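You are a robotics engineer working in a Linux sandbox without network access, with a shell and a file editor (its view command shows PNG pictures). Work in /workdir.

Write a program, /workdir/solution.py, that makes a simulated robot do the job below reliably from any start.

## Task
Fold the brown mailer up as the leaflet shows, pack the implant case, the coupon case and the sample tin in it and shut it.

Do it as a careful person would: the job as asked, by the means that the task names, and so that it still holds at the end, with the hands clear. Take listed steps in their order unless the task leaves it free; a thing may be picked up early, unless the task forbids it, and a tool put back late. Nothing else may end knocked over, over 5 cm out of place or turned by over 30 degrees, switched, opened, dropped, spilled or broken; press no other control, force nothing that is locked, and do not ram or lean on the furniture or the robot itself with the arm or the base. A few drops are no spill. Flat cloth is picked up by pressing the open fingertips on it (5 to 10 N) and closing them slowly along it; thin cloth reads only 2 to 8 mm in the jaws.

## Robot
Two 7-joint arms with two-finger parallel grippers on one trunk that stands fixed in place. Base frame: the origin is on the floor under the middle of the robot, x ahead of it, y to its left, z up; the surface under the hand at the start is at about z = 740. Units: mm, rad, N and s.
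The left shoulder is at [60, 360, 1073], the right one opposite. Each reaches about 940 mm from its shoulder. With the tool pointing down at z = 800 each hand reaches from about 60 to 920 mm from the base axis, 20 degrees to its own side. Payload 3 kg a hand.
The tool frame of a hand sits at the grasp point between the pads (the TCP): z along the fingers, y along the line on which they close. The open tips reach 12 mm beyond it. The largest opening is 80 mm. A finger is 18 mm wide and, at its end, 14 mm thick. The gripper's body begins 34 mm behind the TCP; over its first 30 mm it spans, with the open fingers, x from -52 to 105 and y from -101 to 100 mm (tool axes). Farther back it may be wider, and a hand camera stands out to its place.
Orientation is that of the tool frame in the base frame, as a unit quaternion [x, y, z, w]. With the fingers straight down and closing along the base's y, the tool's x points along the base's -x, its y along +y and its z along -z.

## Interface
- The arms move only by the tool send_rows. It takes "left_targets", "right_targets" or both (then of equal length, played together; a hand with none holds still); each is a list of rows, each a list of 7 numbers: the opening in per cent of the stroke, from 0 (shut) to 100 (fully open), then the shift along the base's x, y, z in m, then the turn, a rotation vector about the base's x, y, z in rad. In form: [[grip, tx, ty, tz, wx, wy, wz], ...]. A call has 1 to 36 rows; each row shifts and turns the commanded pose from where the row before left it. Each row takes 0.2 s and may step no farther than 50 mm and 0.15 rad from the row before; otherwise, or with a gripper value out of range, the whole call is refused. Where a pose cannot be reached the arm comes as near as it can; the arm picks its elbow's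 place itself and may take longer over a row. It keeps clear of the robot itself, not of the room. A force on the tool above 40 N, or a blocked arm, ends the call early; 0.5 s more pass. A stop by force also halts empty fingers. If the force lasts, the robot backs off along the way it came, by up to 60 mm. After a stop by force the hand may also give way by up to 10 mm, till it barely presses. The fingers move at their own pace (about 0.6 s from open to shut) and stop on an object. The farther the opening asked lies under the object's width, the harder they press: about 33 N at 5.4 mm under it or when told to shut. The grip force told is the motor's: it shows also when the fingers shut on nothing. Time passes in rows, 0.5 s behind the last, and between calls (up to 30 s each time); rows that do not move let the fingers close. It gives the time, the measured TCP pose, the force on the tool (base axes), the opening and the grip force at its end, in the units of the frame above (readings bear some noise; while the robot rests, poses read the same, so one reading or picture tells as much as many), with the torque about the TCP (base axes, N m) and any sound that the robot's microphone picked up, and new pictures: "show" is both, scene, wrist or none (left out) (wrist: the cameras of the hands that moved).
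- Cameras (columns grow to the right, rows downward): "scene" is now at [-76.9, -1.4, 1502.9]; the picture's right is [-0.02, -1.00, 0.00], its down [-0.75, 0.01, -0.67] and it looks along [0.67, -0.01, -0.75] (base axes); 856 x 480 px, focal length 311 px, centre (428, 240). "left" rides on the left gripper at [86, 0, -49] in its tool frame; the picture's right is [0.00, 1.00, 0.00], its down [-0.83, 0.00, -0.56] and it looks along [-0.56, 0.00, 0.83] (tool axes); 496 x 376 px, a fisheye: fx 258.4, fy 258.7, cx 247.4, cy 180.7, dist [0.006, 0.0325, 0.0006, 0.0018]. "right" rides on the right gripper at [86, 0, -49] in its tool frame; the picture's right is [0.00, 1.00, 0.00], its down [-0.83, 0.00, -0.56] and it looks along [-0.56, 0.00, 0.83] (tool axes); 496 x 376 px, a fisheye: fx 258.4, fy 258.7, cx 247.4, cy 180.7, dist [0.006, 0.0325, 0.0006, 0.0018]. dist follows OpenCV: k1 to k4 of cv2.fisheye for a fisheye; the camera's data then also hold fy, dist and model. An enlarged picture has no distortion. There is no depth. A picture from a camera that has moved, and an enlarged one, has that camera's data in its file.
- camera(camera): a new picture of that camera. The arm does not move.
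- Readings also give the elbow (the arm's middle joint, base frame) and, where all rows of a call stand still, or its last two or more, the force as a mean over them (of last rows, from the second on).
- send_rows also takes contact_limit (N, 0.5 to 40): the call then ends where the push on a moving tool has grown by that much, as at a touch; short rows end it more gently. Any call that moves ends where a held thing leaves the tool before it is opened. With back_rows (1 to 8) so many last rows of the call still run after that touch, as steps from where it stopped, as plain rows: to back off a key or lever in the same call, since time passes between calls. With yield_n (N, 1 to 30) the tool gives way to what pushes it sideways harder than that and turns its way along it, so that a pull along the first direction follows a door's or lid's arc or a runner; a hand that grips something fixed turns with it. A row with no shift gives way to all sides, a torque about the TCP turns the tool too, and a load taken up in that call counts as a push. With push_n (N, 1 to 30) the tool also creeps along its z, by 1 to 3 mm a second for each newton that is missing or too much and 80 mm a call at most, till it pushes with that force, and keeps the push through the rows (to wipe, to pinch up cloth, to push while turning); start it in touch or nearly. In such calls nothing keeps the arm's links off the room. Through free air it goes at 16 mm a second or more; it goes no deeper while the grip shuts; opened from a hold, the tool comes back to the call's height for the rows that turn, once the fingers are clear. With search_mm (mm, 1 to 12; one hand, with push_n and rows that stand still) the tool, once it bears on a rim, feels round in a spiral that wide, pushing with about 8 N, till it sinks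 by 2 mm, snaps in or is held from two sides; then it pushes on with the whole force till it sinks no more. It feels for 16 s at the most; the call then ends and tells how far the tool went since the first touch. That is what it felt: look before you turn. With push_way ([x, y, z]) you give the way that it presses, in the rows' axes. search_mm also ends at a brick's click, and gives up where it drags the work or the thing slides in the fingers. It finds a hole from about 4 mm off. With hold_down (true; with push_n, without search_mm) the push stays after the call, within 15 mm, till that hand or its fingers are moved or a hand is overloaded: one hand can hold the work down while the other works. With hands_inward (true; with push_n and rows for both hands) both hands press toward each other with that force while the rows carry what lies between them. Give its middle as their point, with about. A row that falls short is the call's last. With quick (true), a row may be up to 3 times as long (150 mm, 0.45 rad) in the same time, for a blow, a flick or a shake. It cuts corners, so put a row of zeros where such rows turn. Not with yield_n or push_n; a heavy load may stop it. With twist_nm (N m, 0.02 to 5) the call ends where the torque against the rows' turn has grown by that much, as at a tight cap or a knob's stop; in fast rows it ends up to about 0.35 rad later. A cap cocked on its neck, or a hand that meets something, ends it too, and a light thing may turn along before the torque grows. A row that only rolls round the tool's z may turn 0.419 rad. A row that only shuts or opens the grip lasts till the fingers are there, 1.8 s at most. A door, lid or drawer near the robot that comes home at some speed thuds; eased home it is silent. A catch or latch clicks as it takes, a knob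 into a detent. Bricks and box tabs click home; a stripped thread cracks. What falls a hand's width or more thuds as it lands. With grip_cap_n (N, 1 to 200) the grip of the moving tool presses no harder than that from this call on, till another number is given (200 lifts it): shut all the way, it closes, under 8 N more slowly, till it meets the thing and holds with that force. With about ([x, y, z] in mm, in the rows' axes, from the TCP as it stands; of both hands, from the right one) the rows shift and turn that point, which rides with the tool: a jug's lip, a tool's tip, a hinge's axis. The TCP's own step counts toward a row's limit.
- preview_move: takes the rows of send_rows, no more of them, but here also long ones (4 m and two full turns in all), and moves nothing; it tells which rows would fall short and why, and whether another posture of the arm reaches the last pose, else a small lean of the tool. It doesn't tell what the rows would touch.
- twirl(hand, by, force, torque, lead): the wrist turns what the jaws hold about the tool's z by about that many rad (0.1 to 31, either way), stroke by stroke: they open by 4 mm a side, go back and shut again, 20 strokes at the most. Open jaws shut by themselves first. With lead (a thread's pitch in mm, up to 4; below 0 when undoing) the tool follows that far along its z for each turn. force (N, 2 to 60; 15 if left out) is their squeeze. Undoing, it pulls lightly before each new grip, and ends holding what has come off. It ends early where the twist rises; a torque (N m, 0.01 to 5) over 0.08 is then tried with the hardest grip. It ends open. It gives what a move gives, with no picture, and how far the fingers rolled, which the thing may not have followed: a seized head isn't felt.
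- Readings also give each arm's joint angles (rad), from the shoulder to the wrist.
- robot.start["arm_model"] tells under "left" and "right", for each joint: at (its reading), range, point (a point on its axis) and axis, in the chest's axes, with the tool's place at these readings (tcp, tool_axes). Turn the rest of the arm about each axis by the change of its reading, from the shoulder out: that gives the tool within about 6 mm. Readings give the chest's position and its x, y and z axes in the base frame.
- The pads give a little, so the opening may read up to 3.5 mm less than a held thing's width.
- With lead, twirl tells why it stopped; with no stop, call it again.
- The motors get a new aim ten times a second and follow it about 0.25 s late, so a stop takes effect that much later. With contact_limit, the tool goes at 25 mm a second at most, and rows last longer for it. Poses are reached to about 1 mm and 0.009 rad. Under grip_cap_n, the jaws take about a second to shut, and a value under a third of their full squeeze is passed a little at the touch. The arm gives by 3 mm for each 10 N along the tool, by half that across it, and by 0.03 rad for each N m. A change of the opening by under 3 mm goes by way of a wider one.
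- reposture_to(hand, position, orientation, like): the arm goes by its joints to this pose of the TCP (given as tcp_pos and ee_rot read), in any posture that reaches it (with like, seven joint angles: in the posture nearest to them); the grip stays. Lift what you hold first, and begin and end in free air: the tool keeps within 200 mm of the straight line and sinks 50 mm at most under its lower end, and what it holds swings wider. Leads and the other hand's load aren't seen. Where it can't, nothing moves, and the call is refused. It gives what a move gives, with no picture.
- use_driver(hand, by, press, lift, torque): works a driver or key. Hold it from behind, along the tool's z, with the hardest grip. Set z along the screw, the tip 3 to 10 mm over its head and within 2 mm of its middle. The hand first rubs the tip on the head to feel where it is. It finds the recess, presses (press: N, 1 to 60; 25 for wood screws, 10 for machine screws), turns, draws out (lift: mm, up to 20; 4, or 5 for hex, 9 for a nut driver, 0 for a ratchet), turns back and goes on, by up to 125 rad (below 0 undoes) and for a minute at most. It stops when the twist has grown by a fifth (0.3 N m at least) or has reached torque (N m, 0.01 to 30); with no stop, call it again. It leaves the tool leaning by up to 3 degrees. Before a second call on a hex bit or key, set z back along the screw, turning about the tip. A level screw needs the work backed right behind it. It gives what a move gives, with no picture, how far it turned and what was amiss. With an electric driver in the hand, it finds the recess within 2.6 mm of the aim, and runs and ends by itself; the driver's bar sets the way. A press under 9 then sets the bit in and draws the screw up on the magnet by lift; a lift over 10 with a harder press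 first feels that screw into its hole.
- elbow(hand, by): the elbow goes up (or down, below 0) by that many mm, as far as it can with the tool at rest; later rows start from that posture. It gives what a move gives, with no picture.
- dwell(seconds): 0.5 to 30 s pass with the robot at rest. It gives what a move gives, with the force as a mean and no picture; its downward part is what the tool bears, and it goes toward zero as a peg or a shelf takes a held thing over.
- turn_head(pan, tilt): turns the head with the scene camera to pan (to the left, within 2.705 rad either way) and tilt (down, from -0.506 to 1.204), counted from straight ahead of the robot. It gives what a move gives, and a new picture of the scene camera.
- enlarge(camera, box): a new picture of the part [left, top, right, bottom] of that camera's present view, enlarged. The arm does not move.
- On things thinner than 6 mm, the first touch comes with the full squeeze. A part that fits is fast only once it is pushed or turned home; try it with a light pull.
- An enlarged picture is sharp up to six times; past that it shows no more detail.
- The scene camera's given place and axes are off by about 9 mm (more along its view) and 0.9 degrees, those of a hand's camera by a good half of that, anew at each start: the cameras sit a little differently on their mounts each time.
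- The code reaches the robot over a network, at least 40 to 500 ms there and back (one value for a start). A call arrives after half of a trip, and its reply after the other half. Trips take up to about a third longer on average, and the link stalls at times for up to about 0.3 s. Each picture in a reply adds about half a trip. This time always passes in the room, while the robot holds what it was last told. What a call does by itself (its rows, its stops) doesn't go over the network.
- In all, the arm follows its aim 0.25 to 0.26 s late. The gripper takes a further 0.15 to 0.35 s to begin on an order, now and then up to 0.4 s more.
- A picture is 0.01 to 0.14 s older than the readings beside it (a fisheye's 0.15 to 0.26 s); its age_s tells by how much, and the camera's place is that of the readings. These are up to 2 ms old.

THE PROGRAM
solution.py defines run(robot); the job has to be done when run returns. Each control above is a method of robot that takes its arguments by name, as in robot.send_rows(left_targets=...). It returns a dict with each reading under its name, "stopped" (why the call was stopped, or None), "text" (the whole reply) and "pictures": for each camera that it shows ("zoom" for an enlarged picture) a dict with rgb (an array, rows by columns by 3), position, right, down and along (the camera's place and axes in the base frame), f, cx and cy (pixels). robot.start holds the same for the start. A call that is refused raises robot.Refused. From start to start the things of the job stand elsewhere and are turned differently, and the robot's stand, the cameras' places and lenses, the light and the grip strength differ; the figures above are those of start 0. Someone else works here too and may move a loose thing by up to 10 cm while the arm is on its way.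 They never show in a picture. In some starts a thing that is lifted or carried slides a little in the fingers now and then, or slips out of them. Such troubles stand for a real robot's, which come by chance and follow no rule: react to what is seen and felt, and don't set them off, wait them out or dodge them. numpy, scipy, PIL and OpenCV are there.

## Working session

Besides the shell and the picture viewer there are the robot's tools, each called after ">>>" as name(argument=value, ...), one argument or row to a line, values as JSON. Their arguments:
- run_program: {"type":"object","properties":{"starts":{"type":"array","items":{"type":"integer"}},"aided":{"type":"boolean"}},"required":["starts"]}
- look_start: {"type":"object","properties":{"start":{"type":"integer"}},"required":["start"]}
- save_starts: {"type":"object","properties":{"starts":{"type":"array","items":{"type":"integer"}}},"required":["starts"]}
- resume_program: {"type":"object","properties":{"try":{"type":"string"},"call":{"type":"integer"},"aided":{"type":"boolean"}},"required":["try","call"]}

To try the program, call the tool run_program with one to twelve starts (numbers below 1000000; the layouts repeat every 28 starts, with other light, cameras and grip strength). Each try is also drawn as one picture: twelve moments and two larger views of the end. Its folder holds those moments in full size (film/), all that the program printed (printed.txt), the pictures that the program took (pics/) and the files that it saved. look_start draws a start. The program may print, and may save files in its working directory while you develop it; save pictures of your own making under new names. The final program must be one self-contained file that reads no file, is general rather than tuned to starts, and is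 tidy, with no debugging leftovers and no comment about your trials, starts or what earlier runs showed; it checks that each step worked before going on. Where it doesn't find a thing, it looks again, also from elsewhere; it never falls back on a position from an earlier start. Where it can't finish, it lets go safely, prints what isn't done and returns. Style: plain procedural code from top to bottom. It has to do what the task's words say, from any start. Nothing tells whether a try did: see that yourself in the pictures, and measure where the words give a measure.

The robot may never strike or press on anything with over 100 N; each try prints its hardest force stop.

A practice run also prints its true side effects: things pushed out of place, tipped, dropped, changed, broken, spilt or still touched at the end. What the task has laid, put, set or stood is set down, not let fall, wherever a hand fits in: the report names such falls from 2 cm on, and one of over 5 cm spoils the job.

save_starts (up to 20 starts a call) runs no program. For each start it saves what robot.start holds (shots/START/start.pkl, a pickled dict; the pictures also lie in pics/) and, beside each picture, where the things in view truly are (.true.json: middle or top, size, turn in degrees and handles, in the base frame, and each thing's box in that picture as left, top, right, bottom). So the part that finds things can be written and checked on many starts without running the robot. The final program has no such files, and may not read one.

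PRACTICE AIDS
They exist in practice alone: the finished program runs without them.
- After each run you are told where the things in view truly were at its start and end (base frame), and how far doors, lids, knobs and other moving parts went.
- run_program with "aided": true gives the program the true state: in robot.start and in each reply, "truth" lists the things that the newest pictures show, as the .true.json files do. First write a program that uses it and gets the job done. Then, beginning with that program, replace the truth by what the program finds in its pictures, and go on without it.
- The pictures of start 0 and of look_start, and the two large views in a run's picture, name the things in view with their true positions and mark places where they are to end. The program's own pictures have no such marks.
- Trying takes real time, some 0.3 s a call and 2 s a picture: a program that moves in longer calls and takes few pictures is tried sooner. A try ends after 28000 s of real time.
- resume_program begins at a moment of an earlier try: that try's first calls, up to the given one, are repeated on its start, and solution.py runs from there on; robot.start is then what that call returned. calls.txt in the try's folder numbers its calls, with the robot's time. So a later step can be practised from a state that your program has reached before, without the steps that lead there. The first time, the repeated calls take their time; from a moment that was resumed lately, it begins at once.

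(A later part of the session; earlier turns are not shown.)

```bash
cd /workdir; cat src/d_steps.py
```

```text
# ---------------------------------------------------------------- the flat blank

def measure_room():
    rest_both()
    S['scene'] = take('scene', call('turn_head', pan=0, tilt=0.9))
    find_blank(S['scene'])
    pictures = calibrate()
    S['edge'] = find_edge([pictures[0], pictures[2]])
    survey()
    for name in ITEMS:
        if name not in S['items']:
            locate(name)


def box_place():
    return vec(BOX['x'], BOX['y'], BOX['yaw'])


def edge_place():
    """Where the blank lies with its front wall partly over the table's edge."""
    return vec(S['edge'] + 75, np.interp(S['edge'], (280, 400), (-10, 50)), -90)


def work_place():
    """Where both hands reach the mailer well."""
    return vec(max(490, S['edge'] + 90), 0, -90)


def ground_needed(*places):
    """The ground that the card and the fingers beside it cover on the way through these places."""
    flat = card_points({'x': 0, 'y': 0, 'yaw': 0})[::3]
    flat = np.vstack([flat, block((-170, 170), (-95, 95), (0,)), block((-270, 270), (-10, 10), (0,)),
                      block((-200, 200), range(-100, 181, 40), (0,))])
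    return np.vstack([spin('z', yaw).apply(flat) + (x, y, 0) for start, end in zip(places, places[1:])
                      for x, y, yaw in np.linspace(start, end, 12)])


def corner_finger(hand, place, way, gap, height):
    """The shut fingers in the corner between an ear and a side wall of a blank at this place."""
    s, turn = SIDE[hand], spin('z', place[2])
    point = vec(*place[:2], TABLE + TIP + height) + turn.apply([s * (146.4 + gap), -s * way * (66.5 + gap), 0])
    return pose(point, turn * spin('z', -90 - 90 * s) * DOWN, 0)


def push_blank(goal):
    """Push the blank along the table with a fingertip in two opposite corners, until one rides up on it."""
    place, way = box_place(), 1 if BOX['yaw'] > goal[2] else -1
    heights = dict.fromkeys(SIDE, 1.6)

    def skim(places, gap):
        play({hand: paced(4, *(corner_finger(hand, p, way, gap, heights[hand]) for p in places)) for hand in SIDE})
        for hand in SIDE:
            heights[hand] += 0.5 * (1.1 - tip_height(hand))
        return not any(force(hand)[2] > 2.5 and tip_height(hand) > 2.2 for hand in SIDE)

    play({hand: travel(hand, corner_finger(hand, place, way, 8, 9)) for hand in SIDE})
    gripping = all(skim([place], gap) for gap in (8, 8, 8, 2, 2))
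    for _ in range(4):
        error = goal - box_place()
        if not gripping or np.all(np.abs(error) < (4, 12, 2.5)):
            break
        count = int(max(np.linalg.norm(error[:2]) / 4, abs(error[2]) / 1.5)) + 1
        for steps in np.array_split(np.full((count, 3), error / count), (count + 11) // 12):
            gripping = skim(place + steps.cumsum(0), 2)
            place = place + steps.sum(0)
            BOX.update(zip(('x', 'y', 'yaw'), box_place() + steps.sum(0)))
            if not gripping:
                break
        else:
            look()
    play({hand: [corner_finger(hand, place, way, gap, z) for gap, z in ((2, 4), (3, 8), (4, 14))] for hand in SIDE})


def slide_to_edge():
    for _ in range(5):
        rest_both()
        look()
        if np.all(np.abs(edge_place() - box_place()) < (7, 25, 4)):
            return
        make_room(ground_needed(box_place(), edge_place(), work_place()))
        push_blank(edge_place())
    raise Trouble("the blank is not at the table's edge")


def start_back_wall():
    """Tip the blank over the table's edge, get a finger under its far end and bend the back crease."""
    if BOX['back'] + BOX['lid'] > 12:
        return
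    slide_to_edge()
    u, brink = -25, in_box(vec(S['edge'], BOX['y'], TABLE))[1]
    lever = brink + 111

    def presser(lean, tilt, above=0):
        point = (u, brink - lever * cos(tilt), 3 + above - lever * sin(tilt))
        return opened(pad_at(point, tool(0, 0, -lean), (0, -1), 0, 108), 80)

    def lifter(point, lean, depth):
        return pad_at(point, tool(180, 0, lean), (0, 1), depth)

    play({'left': travel('left', lifter((u, 290, 12), 12, 0)), 'right': travel('right', presser(16, 0, 7))})
    move('right', [presser(16, tilt) for tilt in (-4, 0, 3, 6, 9, 12, 14)])
    move('left', paced(2.5, lifter((u, 273, 12), 12, 0)))
    move('right', [presser(*step) for step in ((12, 13), (8, 10), (5, 7), (2, 3), (0, 0), (-1.5, -3))])
    hold_down('right', 20, touching=True)
    S['holds']['right'] = 'front edge'
    radius, first = np.hypot(225.7, 30.1), np.degrees(np.arctan2(30.1, 225.7))

    def rim(angle, extra=0):
        reach = radius - min(4, (angle - first) / 4) + extra
        return vec(u, 51.5 + reach * cos(angle), 1.5 + reach * sin(angle))

    move('left', [lifter(rim(angle), 12, 20) for angle in np.arange(first + 2, 30, 2.5)]
         + [lifter(rim(angle), 12 * (65 - angle) / 35, 20) for angle in range(30, 66, 5)])
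    move('left', paced(15, lifter(rim(45) + (0, 8, 0), 0, 20), lifter(rim(30) + (0, 12, 10), 0, 0),
                       lifter(rim(30) + (0, 12, 80), 0, 0)))
    rest('left')
    look({'back': 16, 'lid': 4})
    require(BOX['back'] + BOX['lid'] > 12, 'the back wall has not begun to rise')


# ---------------------------------------------------------------- the front and back walls

def pin_flap(hand, u, newtons, lean):
    """Hold the mailer down by the side flap that lies flat under this hand."""
    if S['holds'][hand] != ('flap', u):
        spot = tips_at((SIDE[hand] * u, 0, 8), side_tool(hand, lean), 60)
        move(hand, travel(hand, shifted(spot, z=22)) + paced(10, spot))
        hold_down(hand, newtons)
        S['holds'][hand] = ('flap', u)
        rest(OTHER[hand])
        look()


def fold_front_wall():
    """Raise the front wall by its overhanging edge and press it far enough over to make it stand."""
    pin_flap('right', 154, 25, 22)

    def pad(angle, radius, depth, off=0):
        point = vec(48, -51.5 - radius * cos(angle) - off * sin(angle), 1.5 + radius * sin(angle) - off * cos(angle))
        return pad_at(point, tool(180, np.interp(angle, (6, 48), (-6, -14)), -22), (0, -1), depth)

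    move('left', travel('left', shifted(pad(0, 83, 22), z=30), 110) + paced(8, pad(0, 81, 22), pad(0, 71, 22)))
    move('left', [pad(angle, 71 - min(3, angle / 12), 22) for angle in range(3, 43, 3)])
    move('left', [pad(angle, 69, 20) for angle in range(48, 111, 6)] + [pad(angle, 54, 0, 1.5) for angle in range(114, 145, 6)])
    for angle in range(148, 171, 2):
        move('left', [pad(angle, 54, 0, 1.5)] * 2)
        pressed = np.linalg.norm(force('left')) > 18.5
        if pressed:
            break
    clear = shifted(pad(85, 54, 0, 1.5), z=22)
    move('left', [pad(back, 54, 0, 1.5) for back in range(angle - 10, 80, -10)] + paced(25, clear, shifted(clear, u=-110, z=30)))
    rest('left')
    look({'front': 86})
    require(pressed and BOX['front'] > 70, 'the front wall does not stand')


def raise_back_wall():
    """Swing the back wall and the lid up by the tuck flap's edge, until a hand can get astride the lid."""
    def pad(angle, radius):
        point = (15, 51.5 + radius * cos(angle), 1.5 + radius * sin(angle))
        return pad_at(point, tool(180, -5, 12 * min(1, (90 - angle) / 40)), (0, 1), np.interp(angle, (50, 100), (24, 34)))

    pin_flap('right', 154, 25, 22)
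    for top in (102, 116, 126):
        _, v, z = on_panel('tuck', 0, 282, BOX) - (0, 51.5, 1.5)
        first, radius = np.degrees(np.arctan2(z, v)), np.hypot(v, z)
        move('left', travel('left', pad(first, radius + 14), 40))
        move('left', [pad(first, radius + 8), pad(first, radius + 3)]
             + [pad(angle, radius + 0.5 - min(3, (angle - first) / 5)) for angle in np.arange(first + 3, top + 1, 4)])
        move('left', [pad(angle, 229) for angle in range(top - 6, 44, -7)] + [pad(44, 245)])
        rest('left')
        look({'back': BOX['back'] + 15, 'lid': BOX['lid'] + 3})
        if clearance(lid_corner(BOX['back'], BOX['lid'])) > 14:
            return
    raise Trouble('the back wall has not risen')


def astride(angles, point, azimuth, flip, opening=None):
    """A hand in the lid's plane, its fingertips at a point of the flat blank, its wrist toward an azimuth."""
    rotation, shift = frames(angles)['lid']
    along, closing = -vec(cos(azimuth), sin(azimuth), 0), vec(0, 0, flip)
    axes = Rot.from_matrix(rotation @ np.c_[np.cross(closing, along), closing, along])
    return tips_at(rotation @ point + shift, heading() * axes, opening)


def lid_corner(back, lid):
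    return astride({'back': back, 'lid': lid}, vec(-75.6, 197.1, 1.5), 140, -1)


def pinch_lid():
    corner = lid_corner(BOX['back'], BOX['lid'])
    move('left', travel('left', opened(drawn_back(corner, 110), 80)) + paced(20, corner))
    grip('left', 0, 5)
    require(1.5 < width('left') < 5, 'the lid is not in the fingers')


def release_lid():
    grip('left', 48)
    move('left', paced(20, drawn_back(here('left'), 100)))


def fold_back_wall():
    """Fold the back wall well over, with the lid bent away from it so that its weight is off the wall."""
    pin_flap('right', 154, 25, 22)
    pinch_lid()
    stops = np.array([(BOX['back'], BOX['lid']), (58, -26), (75, -48), (110, -80),
                      (135, -100), (144, -106), (87, -60)])
    for start, end in zip(stops, stops[1:]):
        count = int(np.abs(end - start).max() / 3.5) + 3
        move('left', [lid_corner(*angles) for angles in np.linspace(start, end, count)[1:]])
    release_lid()
    rest('left')
    look({'back': 60, 'lid': -50})
    require(BOX['back'] > 50 and BOX['lid'] < -38, 'the back wall does not stand')


def over_front(hand, u, outer, inner, height=38, opening=None):
    """The jaws across the front wall, with the pads at these two values of v."""
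    return tips_at((SIDE[hand] * u, (outer + inner) / 2, height), side_tool(hand), inner - outer if opening is None else opening)


def pinch_front(hand, u=62, height=38):
    """Hold the mailer by its front wall."""
    if S['holds'][hand] != ('front', u):
        move(hand, travel(hand, over_front(hand, u, -80, -25, 90)) + paced(20, over_front(hand, u, -80, -25, height)))
        move(hand, [over_front(hand, u, -53, -50, height, opening) for opening in (32, 16, 0, 0, 0, 0)])
        require(1.5 < width(hand) < 5, 'the front wall is not in the fingers')
        S['holds'][hand] = ('front', u)


def slide_to_work_place():
    goal = work_place()
    make_room(ground_needed(box_place(), goal))
    pinch_front('left', 35, 45)
    rest('right')
    BOX.update(zip(('x', 'y', 'yaw'), goal))
    move('left', paced(8, over_front('left', 35, -53, -50, 45, 0)))
    rest('left')
    look()
    require(np.all(np.abs(goal - box_place()) < (15, 15, 5)), 'the mailer is not at its place')


# ---------------------------------------------------------------- the ears

def ear_fingers(hand, end, u, v, stop, height):
    """The outer finger at (u, v) sweeps an ear, while the inner one at v = stop props its wall."""
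    s, angle = SIDE[hand], np.degrees(np.arcsin((v - stop) / 94))
    return tips_at((s * (u - 47 * cos(angle)), end * (v + stop) / 2, height), tool(-90 + s * end * angle), 80)


EAR_SWEEP = [(131, 80, 48, 36), (128, 60, 48, 38), (124, 38, 48, 38), (110, 22, 48, 38), (92, 20, 46, 38), (78, 28, 44, 38)]
EAR_RETREAT = [(84, 24, 38, 40), (104, 16, 34, 44), (124, 20, 30, 50)]


def sweep_ear(hand, end, stops):
    path = [ear_fingers(hand, end, *stop) for stop in stops]
    retreat = [ear_fingers(hand, end, *stop) for stop in EAR_RETREAT]
    move(hand, travel(hand, shifted(path[0], z=80)) + paced(20, path[0]))
    move(hand, paced(6, *path[1:]))
    move(hand, paced(10, *retreat) + paced(20, shifted(retreat[-1], z=76)))


def fold_back_ear(hand):
    pin_flap(OTHER[hand], 195, 20, 6)
    sweep_ear(hand, 1, [(162, 101, 39, 50), (162, 101, 66, 34), (134, 101, 66, 34), *EAR_SWEEP, (69, 38, 44, 38)])
    rest(hand)
    look({f'{hand} back ear': 71, 'back': 56})
    require(BOX[f'{hand} back ear'] > 50, f'the {hand} back ear is not folded in')


def fold_front_ear(hand):
    """Sweep the ear in, then pinch it flat against the front wall so that it stays square."""
    pin_flap(OTHER[hand], 195, 20, 6)
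    sweep_ear(hand, -1, [(131, 104, 39, 36), *EAR_SWEEP])
    move(hand, paced(20, over_front(hand, 122, -82, -28, 130), over_front(hand, 122, -82, -28)))
    move(hand, paced(6, over_front(hand, 62, -82, -28)))
    move(hand, [over_front(hand, 62, -55 - 27 * k, -48 + 20 * k) for k in (0.8, 0.6, 0.4, 0.2, 0.1)]
         + [over_front(hand, 62, -53, -46, opening=0)] * 4)
    caught = 4.2 < width(hand) < 12
    move(hand, [over_front(hand, 62, -53.5, v) for v in (-44, -44, -40, -32, -24, -16, -8, 0, 8, 8)]
         + paced(20, over_front(hand, 62, -62, 8), over_front(hand, 62, -62, 8, 130)))
    rest(hand)
    look({f'{hand} front ear': 97})
    require(caught, f'the {hand} front ear is not folded in')


# ---------------------------------------------------------------- the side walls

def start_side_wall(hand):
    """Tilt the mailer by its front wall, get a finger under the side flap's end and swing the flap up."""
    s, holder = SIDE[hand], OTHER[hand]
    rest(hand)
    if S['holds'][holder] != ('front', 62):
        rest(holder)
        look()
    make_room([world(s * u, 0, 0) for u in range(200, 271, 10)])
    pinch_front(holder)
    held = here(holder)

    def tilted(angle):
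        return swung(held, (-s * 93.5, 0, 0), (0, -s, 0), angle)

    def pad(angle, radius, opening=80):
        point = (s * (93.5 + radius * cos(angle)), 0, 1.5 + radius * sin(angle))
        return pad_at(point, tool(-90, s * 15 * min(1, (90 - angle) / 40)), (s, 0), 22, opening)

    move(hand, travel(hand, shifted(pad(16, 165), z=110)))
    move(holder, [tilted(angle) for angle in (2, 4, 6, 8, 10)])
    move(hand, paced(20, pad(16, 165)))
    move(hand, paced(4, pad(18, 152), pad(20, 146)))
    play({hand: [pad(angle, 145) for angle in np.linspace(22, 40, 8)], holder: [tilted(angle) for angle in np.linspace(9, 0, 8)]})
    move(hand, [pad(angle, 143, opening) for angle, opening in np.linspace((44, 76), (85, 30), 10)])
    move(hand, [pad(angle, 143, 30) for angle in np.linspace(80, 36, 7)])
    rest(hand)
    look({f'{hand} wall': 35})
    require(BOX[f'{hand} wall'] > 25, f'the {hand} wall has not begun to rise')


def across_side(hand, inner, height, span, v, lean):
    """The jaws across a side wall, the inner pad at u = inner."""
    return tips_at((SIDE[hand] * (inner + span / 2), v, height), tool(-90, 0, lean), span)


def stand_side_wall(hand, v, lean):
    """Push the side flap upright with the inner finger's back."""
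    def at(angle):
        return across_side(hand, 109.5 + 145 * cos(angle), 145 * sin(angle) - 16.5, 46, v, lean)

    first = BOX[f'{hand} wall'] - 8
    move(hand, travel(hand, shifted(at(first), z=75)) + paced(20, at(first)))
    move(hand, [at(angle) for angle in np.linspace(first, 92, 17)])


def roll_side_wall(hand, v, lean):
    """Bend the flap over the ears and stroke its end down inside the mailer."""
    def over(angle, radius):
        return across_side(hand, 104 - radius * sin(angle) + 5 * cos(angle), 70 + radius * cos(angle) + 4 * sin(angle), 46, v, lean)

    def down(angle, radius):
        inner = 86.7 - radius * cos(angle) - 1.5 * sin(angle)
        return across_side(hand, inner, 70.5 - radius * sin(angle) + 1.5 * cos(angle), 95.5 - inner, v, lean)

    move(hand, [over(angle, 55) for angle in range(5, 46, 7)] + [over(angle, 52) for angle in range(50, 91, 8)])
    move(hand, [down(angle, 36) for angle in range(0, 41, 8)] + [down(angle, 44) for angle in range(46, 65, 6)])
    ease(OTHER[hand], 2)


def latch_side_wall(hand, v, lean):
    """Squeeze the two layers together on the rise, then drag the inner one down till its tab clicks home."""
    def jaws(height, span, opening=None):
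        return opened(across_side(hand, 95.2 - span, height, span, v, lean), opening or span)

    clicked = False
    for extra in (0, 2, 4):
        move(hand, [jaws(z + extra, span) for z, span in ((30, 29), (30, 26), (31, 23), (32, 20), (33.5, 17), (35, 14), (36.5, 11))]
             + [jaws(z + extra, 9, 7) for z in (38, 39, 40, 40, 40)])
        for z in (34, 30, 26, 22, 19) if width(hand) < 10.5 else ():
            clicked = 'click' in move(hand, [jaws(z + extra, 9, 7)] * 3)['text']
            if clicked or force(hand)[2] > 24:
                break
        move(hand, [jaws(32 + extra, 9, 7)] * 2 + [jaws(32 + extra, 29)] * 3)
        if clicked:
            break
    move(hand, lifted(hand, 110))
    return clicked


def latched(hand):
    return {f'{hand} wall': 90, f'{hand} strip': 81, f'{hand} inner wall': 99, f'{hand} front ear': 90, f'{hand} back ear': 90}


def back_ear_grip(back):
    point = on_panel('right back ear', 121, 101.5, {'back': back, 'right back ear': 90})
    return pose(world(*point), tool(-90, 0, 96 - back))


def lock_left_wall():
    """The right hand holds the back wall up by its ear while the left hand rolls the left wall over."""
    pinch_front('left')
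    ear = back_ear_grip(BOX['back'])
    move('right', travel('right', opened(shifted(ear, u=6, z=75), 48)) + paced(15, shifted(ear, u=6)))
    move('right', paced(3, opened(ear, 16)) + [opened(ear, 0)] * 4)
    require(1.5 < width('right') < 5, 'the back ear is not in the fingers')
    move('right', [back_ear_grip(back) for back in np.linspace(BOX['back'], 68, 12)])
    S['holds']['right'] = 'back ear'
    rest('left')
    hold_down('right', 8, touching=True)
    look({'back': 66, 'right back ear': 89})
    stand_side_wall('left', -28, -10)
    held = here('right')
    move('right', [swung(held, (0, 51.5, 1.5), (1, 0, 0), angle) for angle in np.linspace(2, 23, 8)])
    hold_down('right', 12, touching=True)
    roll_side_wall('left', -28, -10)
    clicked = latch_side_wall('left', -31, -6)
    rest_both()
    look({**latched('left'), 'back': 88, 'right back ear': 80})
    require(clicked and BOX['left wall'] > 80, 'the left wall is not locked')


def press_top(hand, newtons, u, lean):
    spot = tips_at((SIDE[hand] * u, 0, 80), side_tool(hand, lean), 48)
    move(hand, travel(hand, shifted(spot, z=20)) + paced(10, spot))
    hold_down(hand, newtons)
    S['holds'][hand] = 'top'


def lock_right_wall():
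    press_top('left', 10, 84, 20)
    stand_side_wall('right', 0, 0)
    roll_side_wall('right', 0, 0)
    clicked = latch_side_wall('right', 0, 0)
    rest_both()
    look(latched('right'))
    require(clicked and BOX['right wall'] > 80, 'the right wall is not locked')


def seat_side_wall(hand):
    """Press the wall's top flat, which drives the tab fully into its slot."""
    press_top(hand, 20, 80, 0)
    height = tip_height(hand)
    rest(hand)
    look({f'{hand} strip': 94, f'{hand} inner wall': 85})
    require(68 < height < 74, f'the {hand} wall is not seated')


# ---------------------------------------------------------------- packing and shutting

def pack(name, u, floor):
    """Put a thing into the mailer at u, on a floor of this height, as low as the hand's body allows."""
    rest_both()
    look()
    hand = pick(name)
    rotation, height = tool(-90), max(27.5, floor + ITEMS[name][2] - GRIP_DEPTH - 1)
    carry_low(name, world(SIDE[hand] * 270, 4, 0), BOX['yaw'] + 90)
    carry(name, paced(25, tips_at((SIDE[hand] * 215, 4, 100), rotation), tips_at((u, 4, 100), rotation)))
    carry(name, paced(15, tips_at((u, 4, height + 12), rotation)))
    set_down(hand, tips_at((u, 4, height), rotation), 10)
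    picture = hand_view(hand, lifted(hand, 130) + paced(20, tips_at((u, 45, 150), rotation)))
    place = find_item(picture, name, world(0, 0, 0)[:2], 130, floor)
    rest(hand)
    require(place is not None and np.all(np.abs(in_box(vec(*place[:2], 0))[:2]) < (70, 35)), f'the {name} is not in the mailer')
    S['packed'].append(name)


def lid_at(elevation):
    return {'back': 87, 'lid': elevation - 87}


def beside_wing(hand, u, ahead, span=56, opening=None):
    """The jaws astride the upright lid from the side, the front pad this far ahead of the lid's middle."""
    s = SIDE[hand]
    return astride(lid_at(90), vec(s * u, 180.5, 1.5 + ahead - span / 2), 90 - s * 75, -s, span if opening is None else opening)


def pinch_wing(hand, opening):
    """Stroke a wing forward and inward and press it toward the lid."""
    move(hand, travel(hand, beside_wing(hand, 175, -34)) + paced(20, beside_wing(hand, 120, -34)))
    span = max(opening, 6)
    move(hand, [beside_wing(hand, 82 + 40 * cos(angle), 40 * sin(angle) - 14) for angle in range(-20, 91, 8)]
         + [beside_wing(hand, u, 26) for u in (78, 73, 68, 63, 58)]
         + [beside_wing(hand, 58, 1.5 + w / 2, w) for w in (48, 36, 24, 16)]
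         + [beside_wing(hand, 58, span - 1.5, span, opening)] * 4)


def release_wing(hand):
    move(hand, [beside_wing(hand, 58, 4.5, 6, 50)] * 2 + [beside_wing(hand, 58, 26, 50)] * 2
         + [beside_wing(hand, u, 28, 50) for u in (66, 76, 90, 110, 140, 170)])


def round_tuck(elevation, fold, lean, depth):
    """One fingertip on the bent tuck flap, depth from its crease, and the other pad behind the lid."""
    angles = {**lid_at(elevation), 'tuck': fold}
    front, crease = on_panel('tuck', -5, 220 + depth, angles, 0), on_panel('lid', -5, 220, angles, 0)
    closing = vec(0, cos(lean), sin(lean))
    span = np.linalg.solve(np.c_[closing[1:], (cos(elevation), sin(elevation))], (crease - front)[1:])[0] + 1
    return tips_at(front + closing * span / 2, tool(180, 0, -lean), span)


def bend_tuck():
    crease = on_panel('lid', -5, 220, lid_at(90))

    def behind(fold):
        point = crease + 44 * vec(0, cos(90 + fold), sin(90 + fold))
        return tips_at(point + (0, 22 + 14 * np.clip((95 - fold) / 15, 0, 1), 0), tool(180), 44)

    move('left', travel('left', shifted(behind(-25), z=50)) + paced(20, behind(-25)))
    move('left', [behind(fold) for fold in range(-15, 100, 8)] + [round_tuck(90, fold, 0, 44) for fold in (105, 112, 118, 122, 122)])


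def on_lid(elevation, lean):
    return opened(pad_at(on_panel('lid', -5, 186, lid_at(elevation), 0), tool(180, 0, -lean), (0, 1), 0, 46), 48)


def shut_lid():
    """Stand the lid up, fold its wings and its tuck flap, and guide all three into the mailer."""
    rest_both()
    look()
    pinch_lid()
    move('left', [lid_corner(*angles) for angles in np.linspace((BOX['back'], BOX['lid']), (87, 3), 16)])
    S['holds']['left'] = 'lid'
    pinch_wing('right', 0)
    require(4 < width('right') < 9, 'the right wing is not folded')
    S['holds'].update(left=None, right='lid')
    release_lid()
    pinch_wing('left', 11)
    release_wing('left')
    bend_tuck()
    release_wing('right')
    rest('right')
    move('left', [round_tuck(e, 122 - 10 * (e - 90) / 55, (e - 90) / 3, 44 - 0.8 * max(0, e - 138)) for e in range(94, 151, 4)])
    move('left', [on_lid(elevation, min(19, 173 - elevation)) for elevation in range(153, 178, 3)])
    move('left', [on_lid(180, -4), on_lid(182, -4)])
    rest('left')
    look({'lid': 91, 'tuck': 89, 'left wing': 90, 'right wing': 100})
    require(BOX['lid'] > 80, 'the lid is not shut')
```

```bash
cd /workdir; cat mk.py; cat lg; cat sm; cat ed.py; cat vp.py; ls; ls tries | tail -12
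```

```text
"""python3 - < mk.py reads its words from mk.args:  final | hook [stop=N] | resume RUN N [stop=N] [extra=file]"""
import glob,base64,sys,os
a=os.environ.get('A','hook').split(); kw=dict(w.split('=') for w in a if '=' in w); a=[w for w in a if '=' not in w]
src=''.join(open(f).read() for f in sorted(glob.glob('/workdir/src/[a-e]_*.py')))
if a[0]!='final':
    src+=open('/workdir/src/hook.py').read()
    src+="D['stop']=%d\n"%int(kw.get('stop',99))
    if a[0]=='resume':
        f=glob.glob(f'/workdir/runs/{a[1]}*/state_{int(a[2]):02d}.pkl')[0]
        import pickle; st=pickle.load(open(f,'rb')); print(f.split('/')[-2],'call',st['n'],st['task'])
        src+="D['from']=%d\nD['blob']=%r\n"%(int(a[2]),base64.b64encode(open(f,'rb').read()))
    if 'extra' in kw: src+=open(kw['extra']).read()
compile(src,'s','exec'); open('/workdir/solution.py','w').write(src)
#!/bin/sh
# lg RUN FROM TO : part of a log
sed -n "/^== step $2 /,/^== step ${3:-99} /p" runs/$1*/log.txt | grep -v -e ' enlarg *$' -e ' rest:' -e ' let_go:' | grep -v -P ' rise:[^>]*$' | grep -v -P ' repost [^>]*$' | sed -e 's/ t=[0-9]*//' -e 's/  */ /g' -e 's/\[ /[/g' -e 's/\.0\b//g' -e 's/hand out of reach, approached as far as the arm can//' | cut -c1-${W:-200}
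#!/bin/sh
# sm RUN [FROM] : summary of a log
for d in runs/$1*; do echo "#### $d"; sed -n "/^== step ${2:-1} /,\$p" $d/log.txt | grep -e '^== step' -e share -e '!!' -e REFUSED -e stopped -e 'out of reach' | sed -e 's/ t=[0-9]*//' -e 's/  */ /g' -e 's/|l .* > / > /' -e 's/real [0-9]*//' | cut -c1-${W:-230}; done
A,B,C,D,E_='/workdir/src/a_base.py','/workdir/src/b_vision.py','/workdir/src/c_items.py','/workdir/src/d_steps.py','/workdir/src/e_run.py'
def sub(f, a, b, n=1):
    s=open(f).read(); assert s.count(a)>=1, (f,a); assert n==0 or s.count(a)==n,(f,a,s.count(a)); open(f,'w').write(s.replace(a,b))
def redef(f, name, text):
    """replace the top-level function name by text"""
    import re
    s=open(f).read(); i=s.index('def %s('%name); m=re.search(r'\n\n\n(?=\S)|\n*\Z', s[i:]); open(f,'w').write(s[:i]+text.strip('\n')+s[i+m.start():])
"""helpers to load saved views offline"""
import sys,pickle,glob,importlib.util,cv2,numpy as np
src=''.join(open(f).read() for f in sorted(glob.glob('/workdir/src/[a-e]_*.py')))+open('/workdir/src/hook.py').read()
exec(compile(src,'sol','exec'),globals())
def log(*a): print(*a)
def load(f):
    v=pickle.load(open(f,'rb')); S.update(reply=v['reply'],mount=v['mount'],arm=v['arm'],edge=v.get('edge')); BOX.clear(); BOX.update(v['BOX']); D['truth']=v['truth']
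    k=list(v['pics'])[0]; p=dict(v['pics'][k],camera='scene' if k=='zoom' else k); p['rgb']=cv2.imdecode(p['rgb'],1)
    return p,v
def views(run): return sorted(glob.glob(f'/workdir/runs/{run}*/view_*.pkl'))
def sheet(ims,cols,scale=1):
    h=max(i.shape[0] for i in ims); w=max(i.shape[1] for i in ims); W=np.zeros((h*((len(ims)+cols-1)//cols),w*cols,3),np.uint8)
    for k,i in enumerate(ims): W[h*(k//cols):h*(k//cols)+i.shape[0],w*(k%cols):w*(k%cols)+i.shape[1]]=i
    cv2.imwrite('/workdir/pics/m.png',cv2.resize(W,None,fx=scale,fy=scale,interpolation=cv2.INTER_AREA)[...,::-1])
def overlay(p,box=None):
    im=p['rgb'].copy(); m=hidden(p); im[m]=im[m]*0.6
    for x,y in card_pixels(p,box or BOX):
        if 0<=x<im.shape[1]-1 and 0<=y<im.shape[0]-1: im[int(round(y)),int(round(x))]=(255,0,0)
    return im
dev
ed.py
last.sh
lg
mk
mk.py
mk.sh
mont.py
pics
rect.py
runs
shots
show.py
sm
solution.py
src
start0
vp.pyls: cannot access 'tries': No such file or directory
```

```bash
cd /workdir; ls runs | tail -8; W=260 ./lg 095_start3 15 16 | head -90
```

```text
093_start3
093_start4
093_start6
094_start13
095_start1
095_start10
095_start3
095_start4
== step 15 lock the right wall call 251 real 677
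#253 press_top:1364 |l [-83.8 0.5 79.6] F[0.5 0.8 0. ] w48.5 |r [401.3 -42.5 248.2] F[-0.6 -1. -0.4] w27.6
#254 press_top:1365 |l [-83.7 0.3 75.1] F[-0.7 -0.7 3.1] w48.2 |r [401.3 -42.6 248.2] F[-0.1 0.3 0.6] w27.6
#255 press_top:1365 |l [-83.7 0.4 75. ] F[-0.6 -2.1 10.2] w48.2 |r [401.3 -42.7 248.3] F[0.3 -0.3 -0.2] w27.6
#257 stand_side_wall:1292 |l [-83.7 0.6 75. ] F[-0.4 -1.7 10.6] w48.2 |r [260.1 -0.2 51.4] F[-0.1 0.5 0.2] w45.5
#258 stand_side_wall:1293 |l [-83.8 0.8 75. ] F[-0.4 -1.9 9.8] w48.2 |r [127.3 0.1 129.2] F[1. -0.4 -0.5] w45.4
#259 roll_side_wall:1305 |l [-83.7 1. 74.9] F[1. -1.2 9.9] w48.2 |r [74.6 0.7 74.3] F[0.3 0.7 0.8] w45.5
#260 roll_side_wall:1306 |l [-84.2 1.4 75.2] F[-0.2 -0.1 1.8] w48.3 |r [74.9 0.5 55.4] F[0.4 0.8 0.1] w38.2 > ['stopped in row 6 (left hand): the force on the tool passed its limit at 40 N (the readings are from after the stop); the commanded pose is now the m
 !! a move was stopped: stopped in row 6 (left hand): the force on the tool passed its limit at 40 N (the readings are from after the stop); the commanded pose is now the measured one
 share 0.65/386 at 497 24 -93 err u0.3 v0 yaw0.3 eFL=89/90 eBL=89/90 oL=90/90 tL=84/81 iL=96/99 eFR=93/97 oR=50/43 tR=54/0 iR=8/0
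#269 press_top:1364 |l [-83.3 0.2 79.3] F[0.1 -0.3 0.5] w48.3 |r [427.5 -42.3 247.9] F[0. 0. -0.5] w29.3
#270 press_top:1365 |l [-83.3 0.4 75.3] F[1.3 -0.2 2.1] w48.3 |r [427.5 -42.2 247.9] F[0.8 0.1 0.2] w29.3
#271 press_top:1365 |l [-83.3 0.4 75.1] F[0.6 -2.4 11.3] w48.3 |r [427.5 -42.4 247.9] F[0.1 0.1 0. ] w29.3
#273 stand_side_wall:1292 |l [-83.4 0.6 75.1] F[0.2 -3.4 10.1] w48.3 |r [252. -0.4 66.5] F[0.4 -0.1 1.2] w46.2
#274 stand_side_wall:1293 |l [-83.4 0.7 75.1] F[0.7 -1.7 10.4] w48.3 |r [128.1 0.3 128.8] F[-0.4 0.3 -0.2] w46.2
#275 roll_side_wall:1305 |l [-83.4 0.8 75.1] F[0.5 0.4 8.3] w48.3 |r [75. 0.6 74.5] F[0.6 -0.9 2.3] w46.3
#276 roll_side_wall:1306 |l [-83.8 1.3 75.2] F[0.1 0.7 1.2] w48.3 |r [73.4 1. 70.1] F[-1.4 0. 4.5] w40.3 > ['stopped in row 5 (left hand): the force on the tool passed its limit at 40 N (the readings are from after the stop); the commanded pose is now the mea'
 !! a move was stopped: stopped in row 5 (left hand): the force on the tool passed its limit at 40 N (the readings are from after the stop); the commanded pose is now the measured one
 share 0.67/387 at 500 36 -94 err u0.4 v0.2 yaw0.3 eFL=89/90 eBL=89/90 oL=90/90 tL=87/81 iL=93/99 eFR=92/97 oR=50/48 tR=56/0 iR=9/0
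#286 press_top:1364 |l [-83.1 -0.2 80. ] F[0.1 -0.6 0.7] w48.3 |r [440.3 -36.9 247.5] F[-1.1 0.8 0.5] w29.6
#287 press_top:1365 |l [-83.7 -0.1 75.2] F[0.1 -0.5 3.1] w48.3 |r [440.3 -36.9 247.5] F[-0.2 -0. -0.6] w29.6
#288 press_top:1365 |l [-83.7 -0.1 75. ] F[-0.7 -2.6 8.8] w48.3 |r [440.4 -37. 247.6] F[-0.5 -0.6 -0.2] w29.6
#290 stand_side_wall:1292 |l [-83.8 0.2 75. ] F[-0.3 0.3 7.6] w48.3 |r [244.5 0.5 76.5] F[0.5 0.1 0.7] w46.3
#291 stand_side_wall:1293 |l [-83.8 0.2 75. ] F[1.3 -0.2 9.5] w48.3 |r [127.6 0. 128.5] F[0.7 -0.2 -0.8] w46.3
#292 roll_side_wall:1305 |l [-83.8 0.2 75. ] F[-0.3 0.2 9.5] w48.3 |r [74.6 0.4 74.5] F[1. -0.7 1.8] w46.3
#293 roll_side_wall:1306 |l [-84.1 0.9 75.1] F[-1.2 0.3 2.7] w48.3 |r [74.2 1.5 70.9] F[0.3 -0.4 4.3] w37 > ['stopped in row 6 (right hand): the force on the tool passed its limit at 40 N (the readings are from after the stop); the commanded pose is now the me
 !! a move was stopped: stopped in row 6 (right hand): the force on the tool passed its limit at 40 N (the readings are from after the stop); the commanded pose is now the measured one
#296 rise:365 |l [-83.9 0.6 75.1] F[-0.1 -0.3 3.3] w48.3 |r [75.4 0.9 213.5] F[0.7 0.5 0. ] w29.3 > ['right : row 5 (row 5: the arm would meet the other arm; short by 14 mm and 0 rad)']
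 !! a pose was out of reach
#297 raise_elbow:371 elbow |l [-83.9 0.6 75.1] F[-0.1 -0.1 3. ] w48.3 |r [75.3 0.9 213.1] F[0.5 0.4 -0.1] w29.3 > ['right : row 1']
 share 0.68/382 at 501 37 -94 err u0.1 v0.2 yaw0.2 eFL=89/90 eBL=89/90 oL=90/90 tL=87/81 iL=93/99 eFR=94/97 oR=49/49 tR=57/0 iR=9/0
 !! a move was stopped: stopped in row 6 (right hand): the force on the tool passed its limit at 40 N (the readings are from after the stop); the commanded pose is now the measured one
```

```bash
cd /workdir; W=260 ./lg 095_start4 10 12 | head -70; echo; W=260 ./lg 095_start10 2 3 | head -50
```

```text
== step 10 fold the right back ear call 170 real 420
#172 pin_flap:1089 |l [-196.3 0.3 6.9] F[-0.3 0.1 0. ] w59.7 |r [195. -0.2 3.4] F[0.2 -2.5 19.7] w59.3
#173 pin_flap:1090 |l [-196.5 0.5 3.9] F[0.8 -0.3 4.4] w59.7 |r [195. -0.2 3.4] F[0.8 -1.5 20.4] w59.3
#174 pin_flap:1090 |l [-196.4 0.5 3.6] F[-1.2 -7.3 20.7] w59.7 |r [195. -0.2 3.5] F[-0.2 -0.7 19.1] w59.3
 share 0.61/368 at 491 0 -90 err u-0.6 v-0.6 yaw-0.3 F=89/92 B=59/59 Lid=-51/-50 eFL=94/97 eBL=74/74 eFR=-16/0
#181 sweep_ear:1220 |l [-196.5 0.7 3.6] F[-0.5 -5.4 20.3] w59.9 |r [126.2 70.9 49.3] F[-0.3 -0.2 -0.3] w79.7
#182 sweep_ear:1221 |l [-196.6 0.9 3.5] F[-0. -5.3 20.1] w59.9 |r [22.2 41.5 37.1] F[0.6 -1.6 1.2] w79.8
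#183 sweep_ear:1222 |l [-196.6 1. 3.5] F[-0.7 -5.5 21.1] w59.9 |r [77.2 25.6 125.3] F[0.5 0.1 -0.2] w79.7
 share 0.62/363 at 491 0 -90 err u-0.7 v-0.7 yaw-0.4 F=89/92 B=56/57 Lid=-51/-51 eFL=94/97 eBL=74/74 eBR=74/74
== step 11 fold the right front ear call 186 real 473
#188 sweep_ear:1220 |l [-197. 1.1 4. ] F[-1. 0.8 0.1] w59.9 |r [97.6 -72.2 69. ] F[1. -0.1 -0.5] w79.7 > ['stopped in row 10 (right hand): the force on the tool passed its limit at 40 N (the readings are from after the stop); the commanded pose is now the m']
 !! a move was stopped: stopped in row 10 (right hand): the force on the tool passed its limit at 40 N (the readings are from after the stop); the commanded pose is now the measured one
 share 0.62/368 at 491 0 -90 err u-0.8 v-1.1 yaw-0.3 F=88/93 B=56/56 Lid=-51/-51 eFL=94/97 eBL=74/74 eBR=74/74
#194 sweep_ear:1220 |l [-196.8 0.6 3.9] F[0.8 -0.7 2. ] w59.9 |r [95.9 -71.4 36.6] F[-0.1 1. -0.5] w79.7
#195 sweep_ear:1221 |l [-196.8 0.5 3.9] F[-0.6 1.1 0.9] w59.9 |r [31.7 -36.8 36.7] F[1.5 -0.7 -0.3] w79.8
#196 sweep_ear:1222 |l [-196.8 0.5 3.9] F[0.3 0.6 0.4] w60.1 |r [77.5 -25.9 125.8] F[-0.4 0.5 -0.5] w79.7
#197 fold_front_ear:1237 |l [-196.7 0.6 3.9] F[-0.3 -0.9 2. ] w59.9 |r [124.2 -54.5 39. ] F[0.1 -0.7 0.8] w53.6
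#198 fold_front_ear:1238 |l [-196.9 0.6 3.9] F[-0.4 -0.3 1.8] w59.9 |r [63.7 -54.5 38.9] F[1. 0.3 0.4] w53.6
#199 fold_front_ear:1239 |l [-196.8 0.6 3.9] F[-0.4 0.3 0.8] w59.9 |r [62.6 -49.2 38.3] F[0.3 0.8 -0.4] w0
#200 fold_front_ear:1242 |l [-196.8 0.5 3.9] F[-0.5 0.2 0.1] w59.8 |r [64.9 -26. 130.2] F[0.4 0.2 -0.4] w69.7
 share 0.74/317 at 514 56 -80 err u-0.8 v-0.9 yaw0.1 F=87/94 B=56/56 Lid=-52/-52 eFL=94/97 eBL=73/74 eFR=42/97 eBR=73/74
 !! the right front ear is not folded in
 share 0.72/309 at 514 56 -80 err u-1.1 v-0.5 yaw0.1 F=87/94 B=56/56 Lid=-52/-52 eFL=94/97 eBL=73/74 eFR=42/97 eBR=73/74
#207 sweep_ear:1220 |l [-142.8 1.5 3.9] F[-0.5 -0.8 2.2] w59.7 |r [95.8 -72. 35.5] F[-0.2 -0.6 1. ] w79.6
#208 sweep_ear:1221 |l [-142.9 1.5 3.9] F[0.3 0.1 1.1] w59.7 |r [32.6 -35.7 37.6] F[0.1 1. -0.4] w79.7
#209 sweep_ear:1222 |l [-142.9 1.5 3.9] F[0.1 -0.2 1.6] w59.7 |r [78.1 -24.9 73.2] F[0.5 0.9 -0.2] w79.7 > ['right : row 9 (row 9: the arm would meet the other arm; short by 15 mm and 0 rad)']
 !! a pose was out of reach
 !! a pose was out of reach
#212 rise:365 |l [-142.9 1.5 3.9] F[-1. 0.2 1. ] w59.6 |r [78. -24.9 73.1] F[0.1 -0.1 -0.9] w79.7 > ['right : row 1 (row 1: the arm would meet the other arm; short by 25 mm and 0 rad)']
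 !! a pose was out of reach
#213 raise_elbow:371 elbow |l [-142.9 1.6 3.9] F[-1.3 0.8 1.2] w59.8 |r [77.6 -25. 73.1] F[-1. -0.3 -0.5] w79.7 > ['right : row 1']
#214 rise:365 |l [-142.9 1.6 3.9] F[0.5 0.2 1.5] w59.8 |r [78. -24.9 73.1] F[-0.6 0.5 0. ] w79.7 > ['right : row 1 (row 1: the arm would meet the other arm; short by 27 mm and 0 rad)']
 !! a pose was out of reach
#215 raise_elbow:371 elbow |l [-142.9 1.6 3.9] F[-0.1 -0.8 1.1] w59.8 |r [78. -24.9 73.1] F[-0.1 -0.4 -0.1] w79.7 > ['right : row 1']
#216 rise:365 |l [-142.9 1.6 3.9] F[0.7 -0.5 1.5] w59.8 |r [78. -24.9 73.1] F[-0.6 0.2 0.3] w79.7 > ['right : row 1 (row 1: the arm would meet the other arm; short by 29 mm and 0 rad)']
 !! a pose was out of reach
#217 raise_elbow:371 elbow |l [-142.9 1.6 3.9] F[-0.4 0.9 1.4] w59.8 |r [78. -24.9 73.1] F[-1. -0.6 0.8] w79.7 > ['right : row 1']
#218 rise:365 |l [-142.9 1.5 3.9] F[-0.4 0.3 2. ] w59.8 |r [78.1 -24.2 74.9] F[0.2 0.9 -0.4] w79.7 > ['right : row 1 (row 1: the arm would meet the other arm; short by 26 mm and 0 rad)']
 !! a pose was out of reach
#219 raise_elbow:371 elbow |l [-142.9 1.6 3.9] F[-0.2 -0.2 0.5] w59.8 |r [78.1 -24.2 74.9] F[-0.1 0.8 -0.2] w79.7 > ['right : row 1']
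 share 0.74/310 at 507 68 -83 err u-0.7 v-1.1 yaw0.3 F=82/95 B=56/57 Lid=-53/-53 eFL=94/97 eBL=73/74 eFR=49/97 eBR=73/74
 !! a pose was out of reach

== step 2 slide the blank to the table's edge call 13 real 26
 share 0.85/439 at 369 -83 -82 err u-1.3 v-0.5 yaw0.2 
 item implant case [515. 245.5 66. ] [516, 245, 749] 65 0
 item coupon case [311. -316.8 11. ] [310, -315, 748] 10 0
 item sample tin [477.5 -468.9 42.1] [475, -467, 749] -140 0
 item implant case [515. 245.5 66. ] [516, 245, 749] 65 0
 item coupon case [311. -316.8 11. ] [310, -315, 748] 10 0
 item sample tin [477.9 -469. 40.6] [475, -467, 749] -140 0
#18 lies_under:869 |l [-471.2 126.3 247.3] F[-1.3 0.1 -0.2] w80.1 |r [223.2 -88.8 200.3] F[-1.3 -0.4 0.9] w80 > ["right : row 3 (row 3: the arm would meet the robot's body; short by 6 mm and 0 rad)"]
#19 lies_under:869 |l [-470.5 126.2 247.6] F[0.6 -0.3 -0.6] w80.1 |r [223.6 -88.9 200.1] F[0.2 0.2 0.3] w80 > ["right : row 1 (row 1: the arm would meet the robot's body; short by 40 mm and 0 rad)"]
 !! a pose was out of reach
 share 0.85/440 at 369 -83 -82 err u-1.3 v-0.6 yaw0.2 
 share 0.85/438 at 369 -83 -82 err u-1.3 v-0.6 yaw0.2 
 item implant case [515. 245.5 66. ] [516, 245, 749] 65 0
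 item coupon case [311. -316.8 11. ] [310, -315, 748] 10 0
 item sample tin [477.9 -469. 40.6] [475, -467, 749] -140 0
 item implant case [515. 245.3 66. ] [516, 245, 749] 65 0
 item coupon case [311. -316.8 11. ] [310, -315, 748] 10 0
 item sample tin [477.5 -468.9 42.1] [475, -467, 749] -140 0
#27 lies_under:869 |l [-470.9 126.1 247.5] F[-0.4 -0.1 -0.5] w80.1 |r [223.3 -88.3 199.3] F[-0.5 0.1 -0.4] w80 > ["right : row 3 (row 3: the arm would meet the robot's body; short by 5 mm and 0 rad)"]
#28 lies_under:869 |l [-470.5 126.1 247.6] F[0.1 -0.6 0.2] w80.1 |r [223.3 -88.2 199.2] F[-0.4 -0.4 0. ] w80 > ["right : row 1 (row 1: the arm would meet the robot's body; short by 38 mm and 0 rad)"]
 !! a pose was out of reach
 share 0.85/437 at 369 -83 -82 err u-1.3 v-0.5 yaw0.2 
 share 0.85/438 at 369 -83 -82 err u-1.3 v-0.5 yaw0.2 
 item implant case [514.9 245.4 66. ] [516, 245, 749] 65 0
 item coupon case [311. -316.8 11. ] [310, -315, 748] 10 0
 item sample tin [477.9 -469. 40.8] [475, -467, 749] -140 0
 item implant case [515. 245.5 66. ] [516, 245, 749] 65 0
 item coupon case [311. -316.8 11. ] [310, -315, 748] 10 0
 item sample tin [477.9 -469. 40.6] [475, -467, 749] -140 0
#36 lies_under:869 |l [-471. 126.4 247.6] F[-1. -0.1 0.5] w80.1 |r [223. -88.9 199.9] F[-0.3 -1. 0.1] w80 > ["right : row 3 (row 3: the arm would meet the robot's body; short by 5 mm and 0 rad)"]
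#37 lies_under:869 |l [-470.5 126.2 247.5] F[0. 0.1 1. ] w80.1 |r [222.7 -88.5 199.7] F[0.1 -0.8 0.5] w80 > ["right : row 1 (row 1: the arm would meet the robot's body; short by 40 mm and 0 rad)"]
 !! a pose was out of reach
 share 0.85/437 at 369 -83 -82 err u-1.3 v-0.6 yaw0.2 
 !! a pose was out of reach
```

```bash
cd /workdir; ls runs/095_start3 | head -80 | tr '\n' ' '; ls runs/095_start3/film; grep -n -A6 -e '^260' -e '^ *260' runs/095_start3/calls.txt | cut -c1-300 | head -20; cat runs/095_start3/printed.txt | head; ls dev
```

```text
calls.txt film film.png log.txt pics printed.txt solution.py state_01.pkl state_02.pkl state_03.pkl state_04.pkl state_05.pkl state_06.pkl state_07.pkl state_08.pkl state_09.pkl state_10.pkl state_11.pkl state_12.pkl state_13.pkl state_14.pkl state_15.pkl view_003.pkl view_005.pkl view_007.pkl view_010.pkl view_012.pkl view_013.pkl view_014.pkl view_015.pkl view_016.pkl view_018.pkl view_019.pkl view_030.pkl view_043.pkl view_045.pkl view_053.pkl view_054.pkl view_066.pkl view_074.pkl view_090.pkl view_097.pkl view_111.pkl view_112.pkl view_125.pkl view_130.pkl view_137.pkl view_148.pkl view_157.pkl view_164.pkl view_175.pkl view_180.pkl view_181.pkl view_196.pkl view_201.pkl view_202.pkl view_217.pkl view_227.pkl view_251.pkl view_267.pkl view_284.pkl view_303.pkl 00_0s.png
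01_30s.png
02_59s.png
03_108s.png
04_139s.png
05_178s.png
06_225s.png
07_282s.png
08_361s.png
09_506s.png
10_627s.png
11_735s.png
260:260 636.0 s send_rows
261-261 637.5 s send_rows
262-262 639.6 s send_rows
263-263 642.0 s reposture_to
264-264 643.6 s send_rows
265-265 645.5 s send_rows
266-266 649.0 s reposture_to
Trying to lock the right wall: a move was stopped: stopped in row 6 (left hand): the force on the tool passed its limit at 40 N (the readings are from after the stop); the commanded pose is now the measured one.
Trying to lock the right wall: a move was stopped: stopped in row 5 (left hand): the force on the tool passed its limit at 40 N (the readings are from after the stop); the commanded pose is now the measured one.
Trying to lock the right wall: a move was stopped: stopped in row 6 (right hand): the force on the tool passed its limit at 40 N (the readings are from after the stop); the commanded pose is now the measured one.
Not done: I could not lock the right wall (a move was stopped: stopped in row 6 (right hand): the force on the tool passed its limit at 40 N (the readings are from after the stop); the commanded pose is now the measured one), nor do the steps after it.
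arm.py
card.py
e1.py
e10.py
e11.py
e12.py
e13.py
e14.py
e15.py
e16.py
e17.py
e18.py
e19.py
e2.py
e20.py
e21.py
e22.py
e23.py
e24.py
e25.py
e26.py
e27.py
e28.py
e29.py
e3.py
e30.py
e31.py
e32.py
e33.py
e34.py
e35.py
e36.py
e37.py
e38.py
e39.py
e4.py
e40.py
e41.py
e42.py
e43.py
e44.py
e45.py
e46.py
e47.py
e48.py
e49.py
e5.py
e50.py
e51.py
e52.py
e6.py
e7.py
e8.py
e9.py
edge.py
geo.py
handview.py
lib0.py
lib1.py
rectall.py
steps.py
steps2.py
steps3.py
steps4.py
t_arm.py
```

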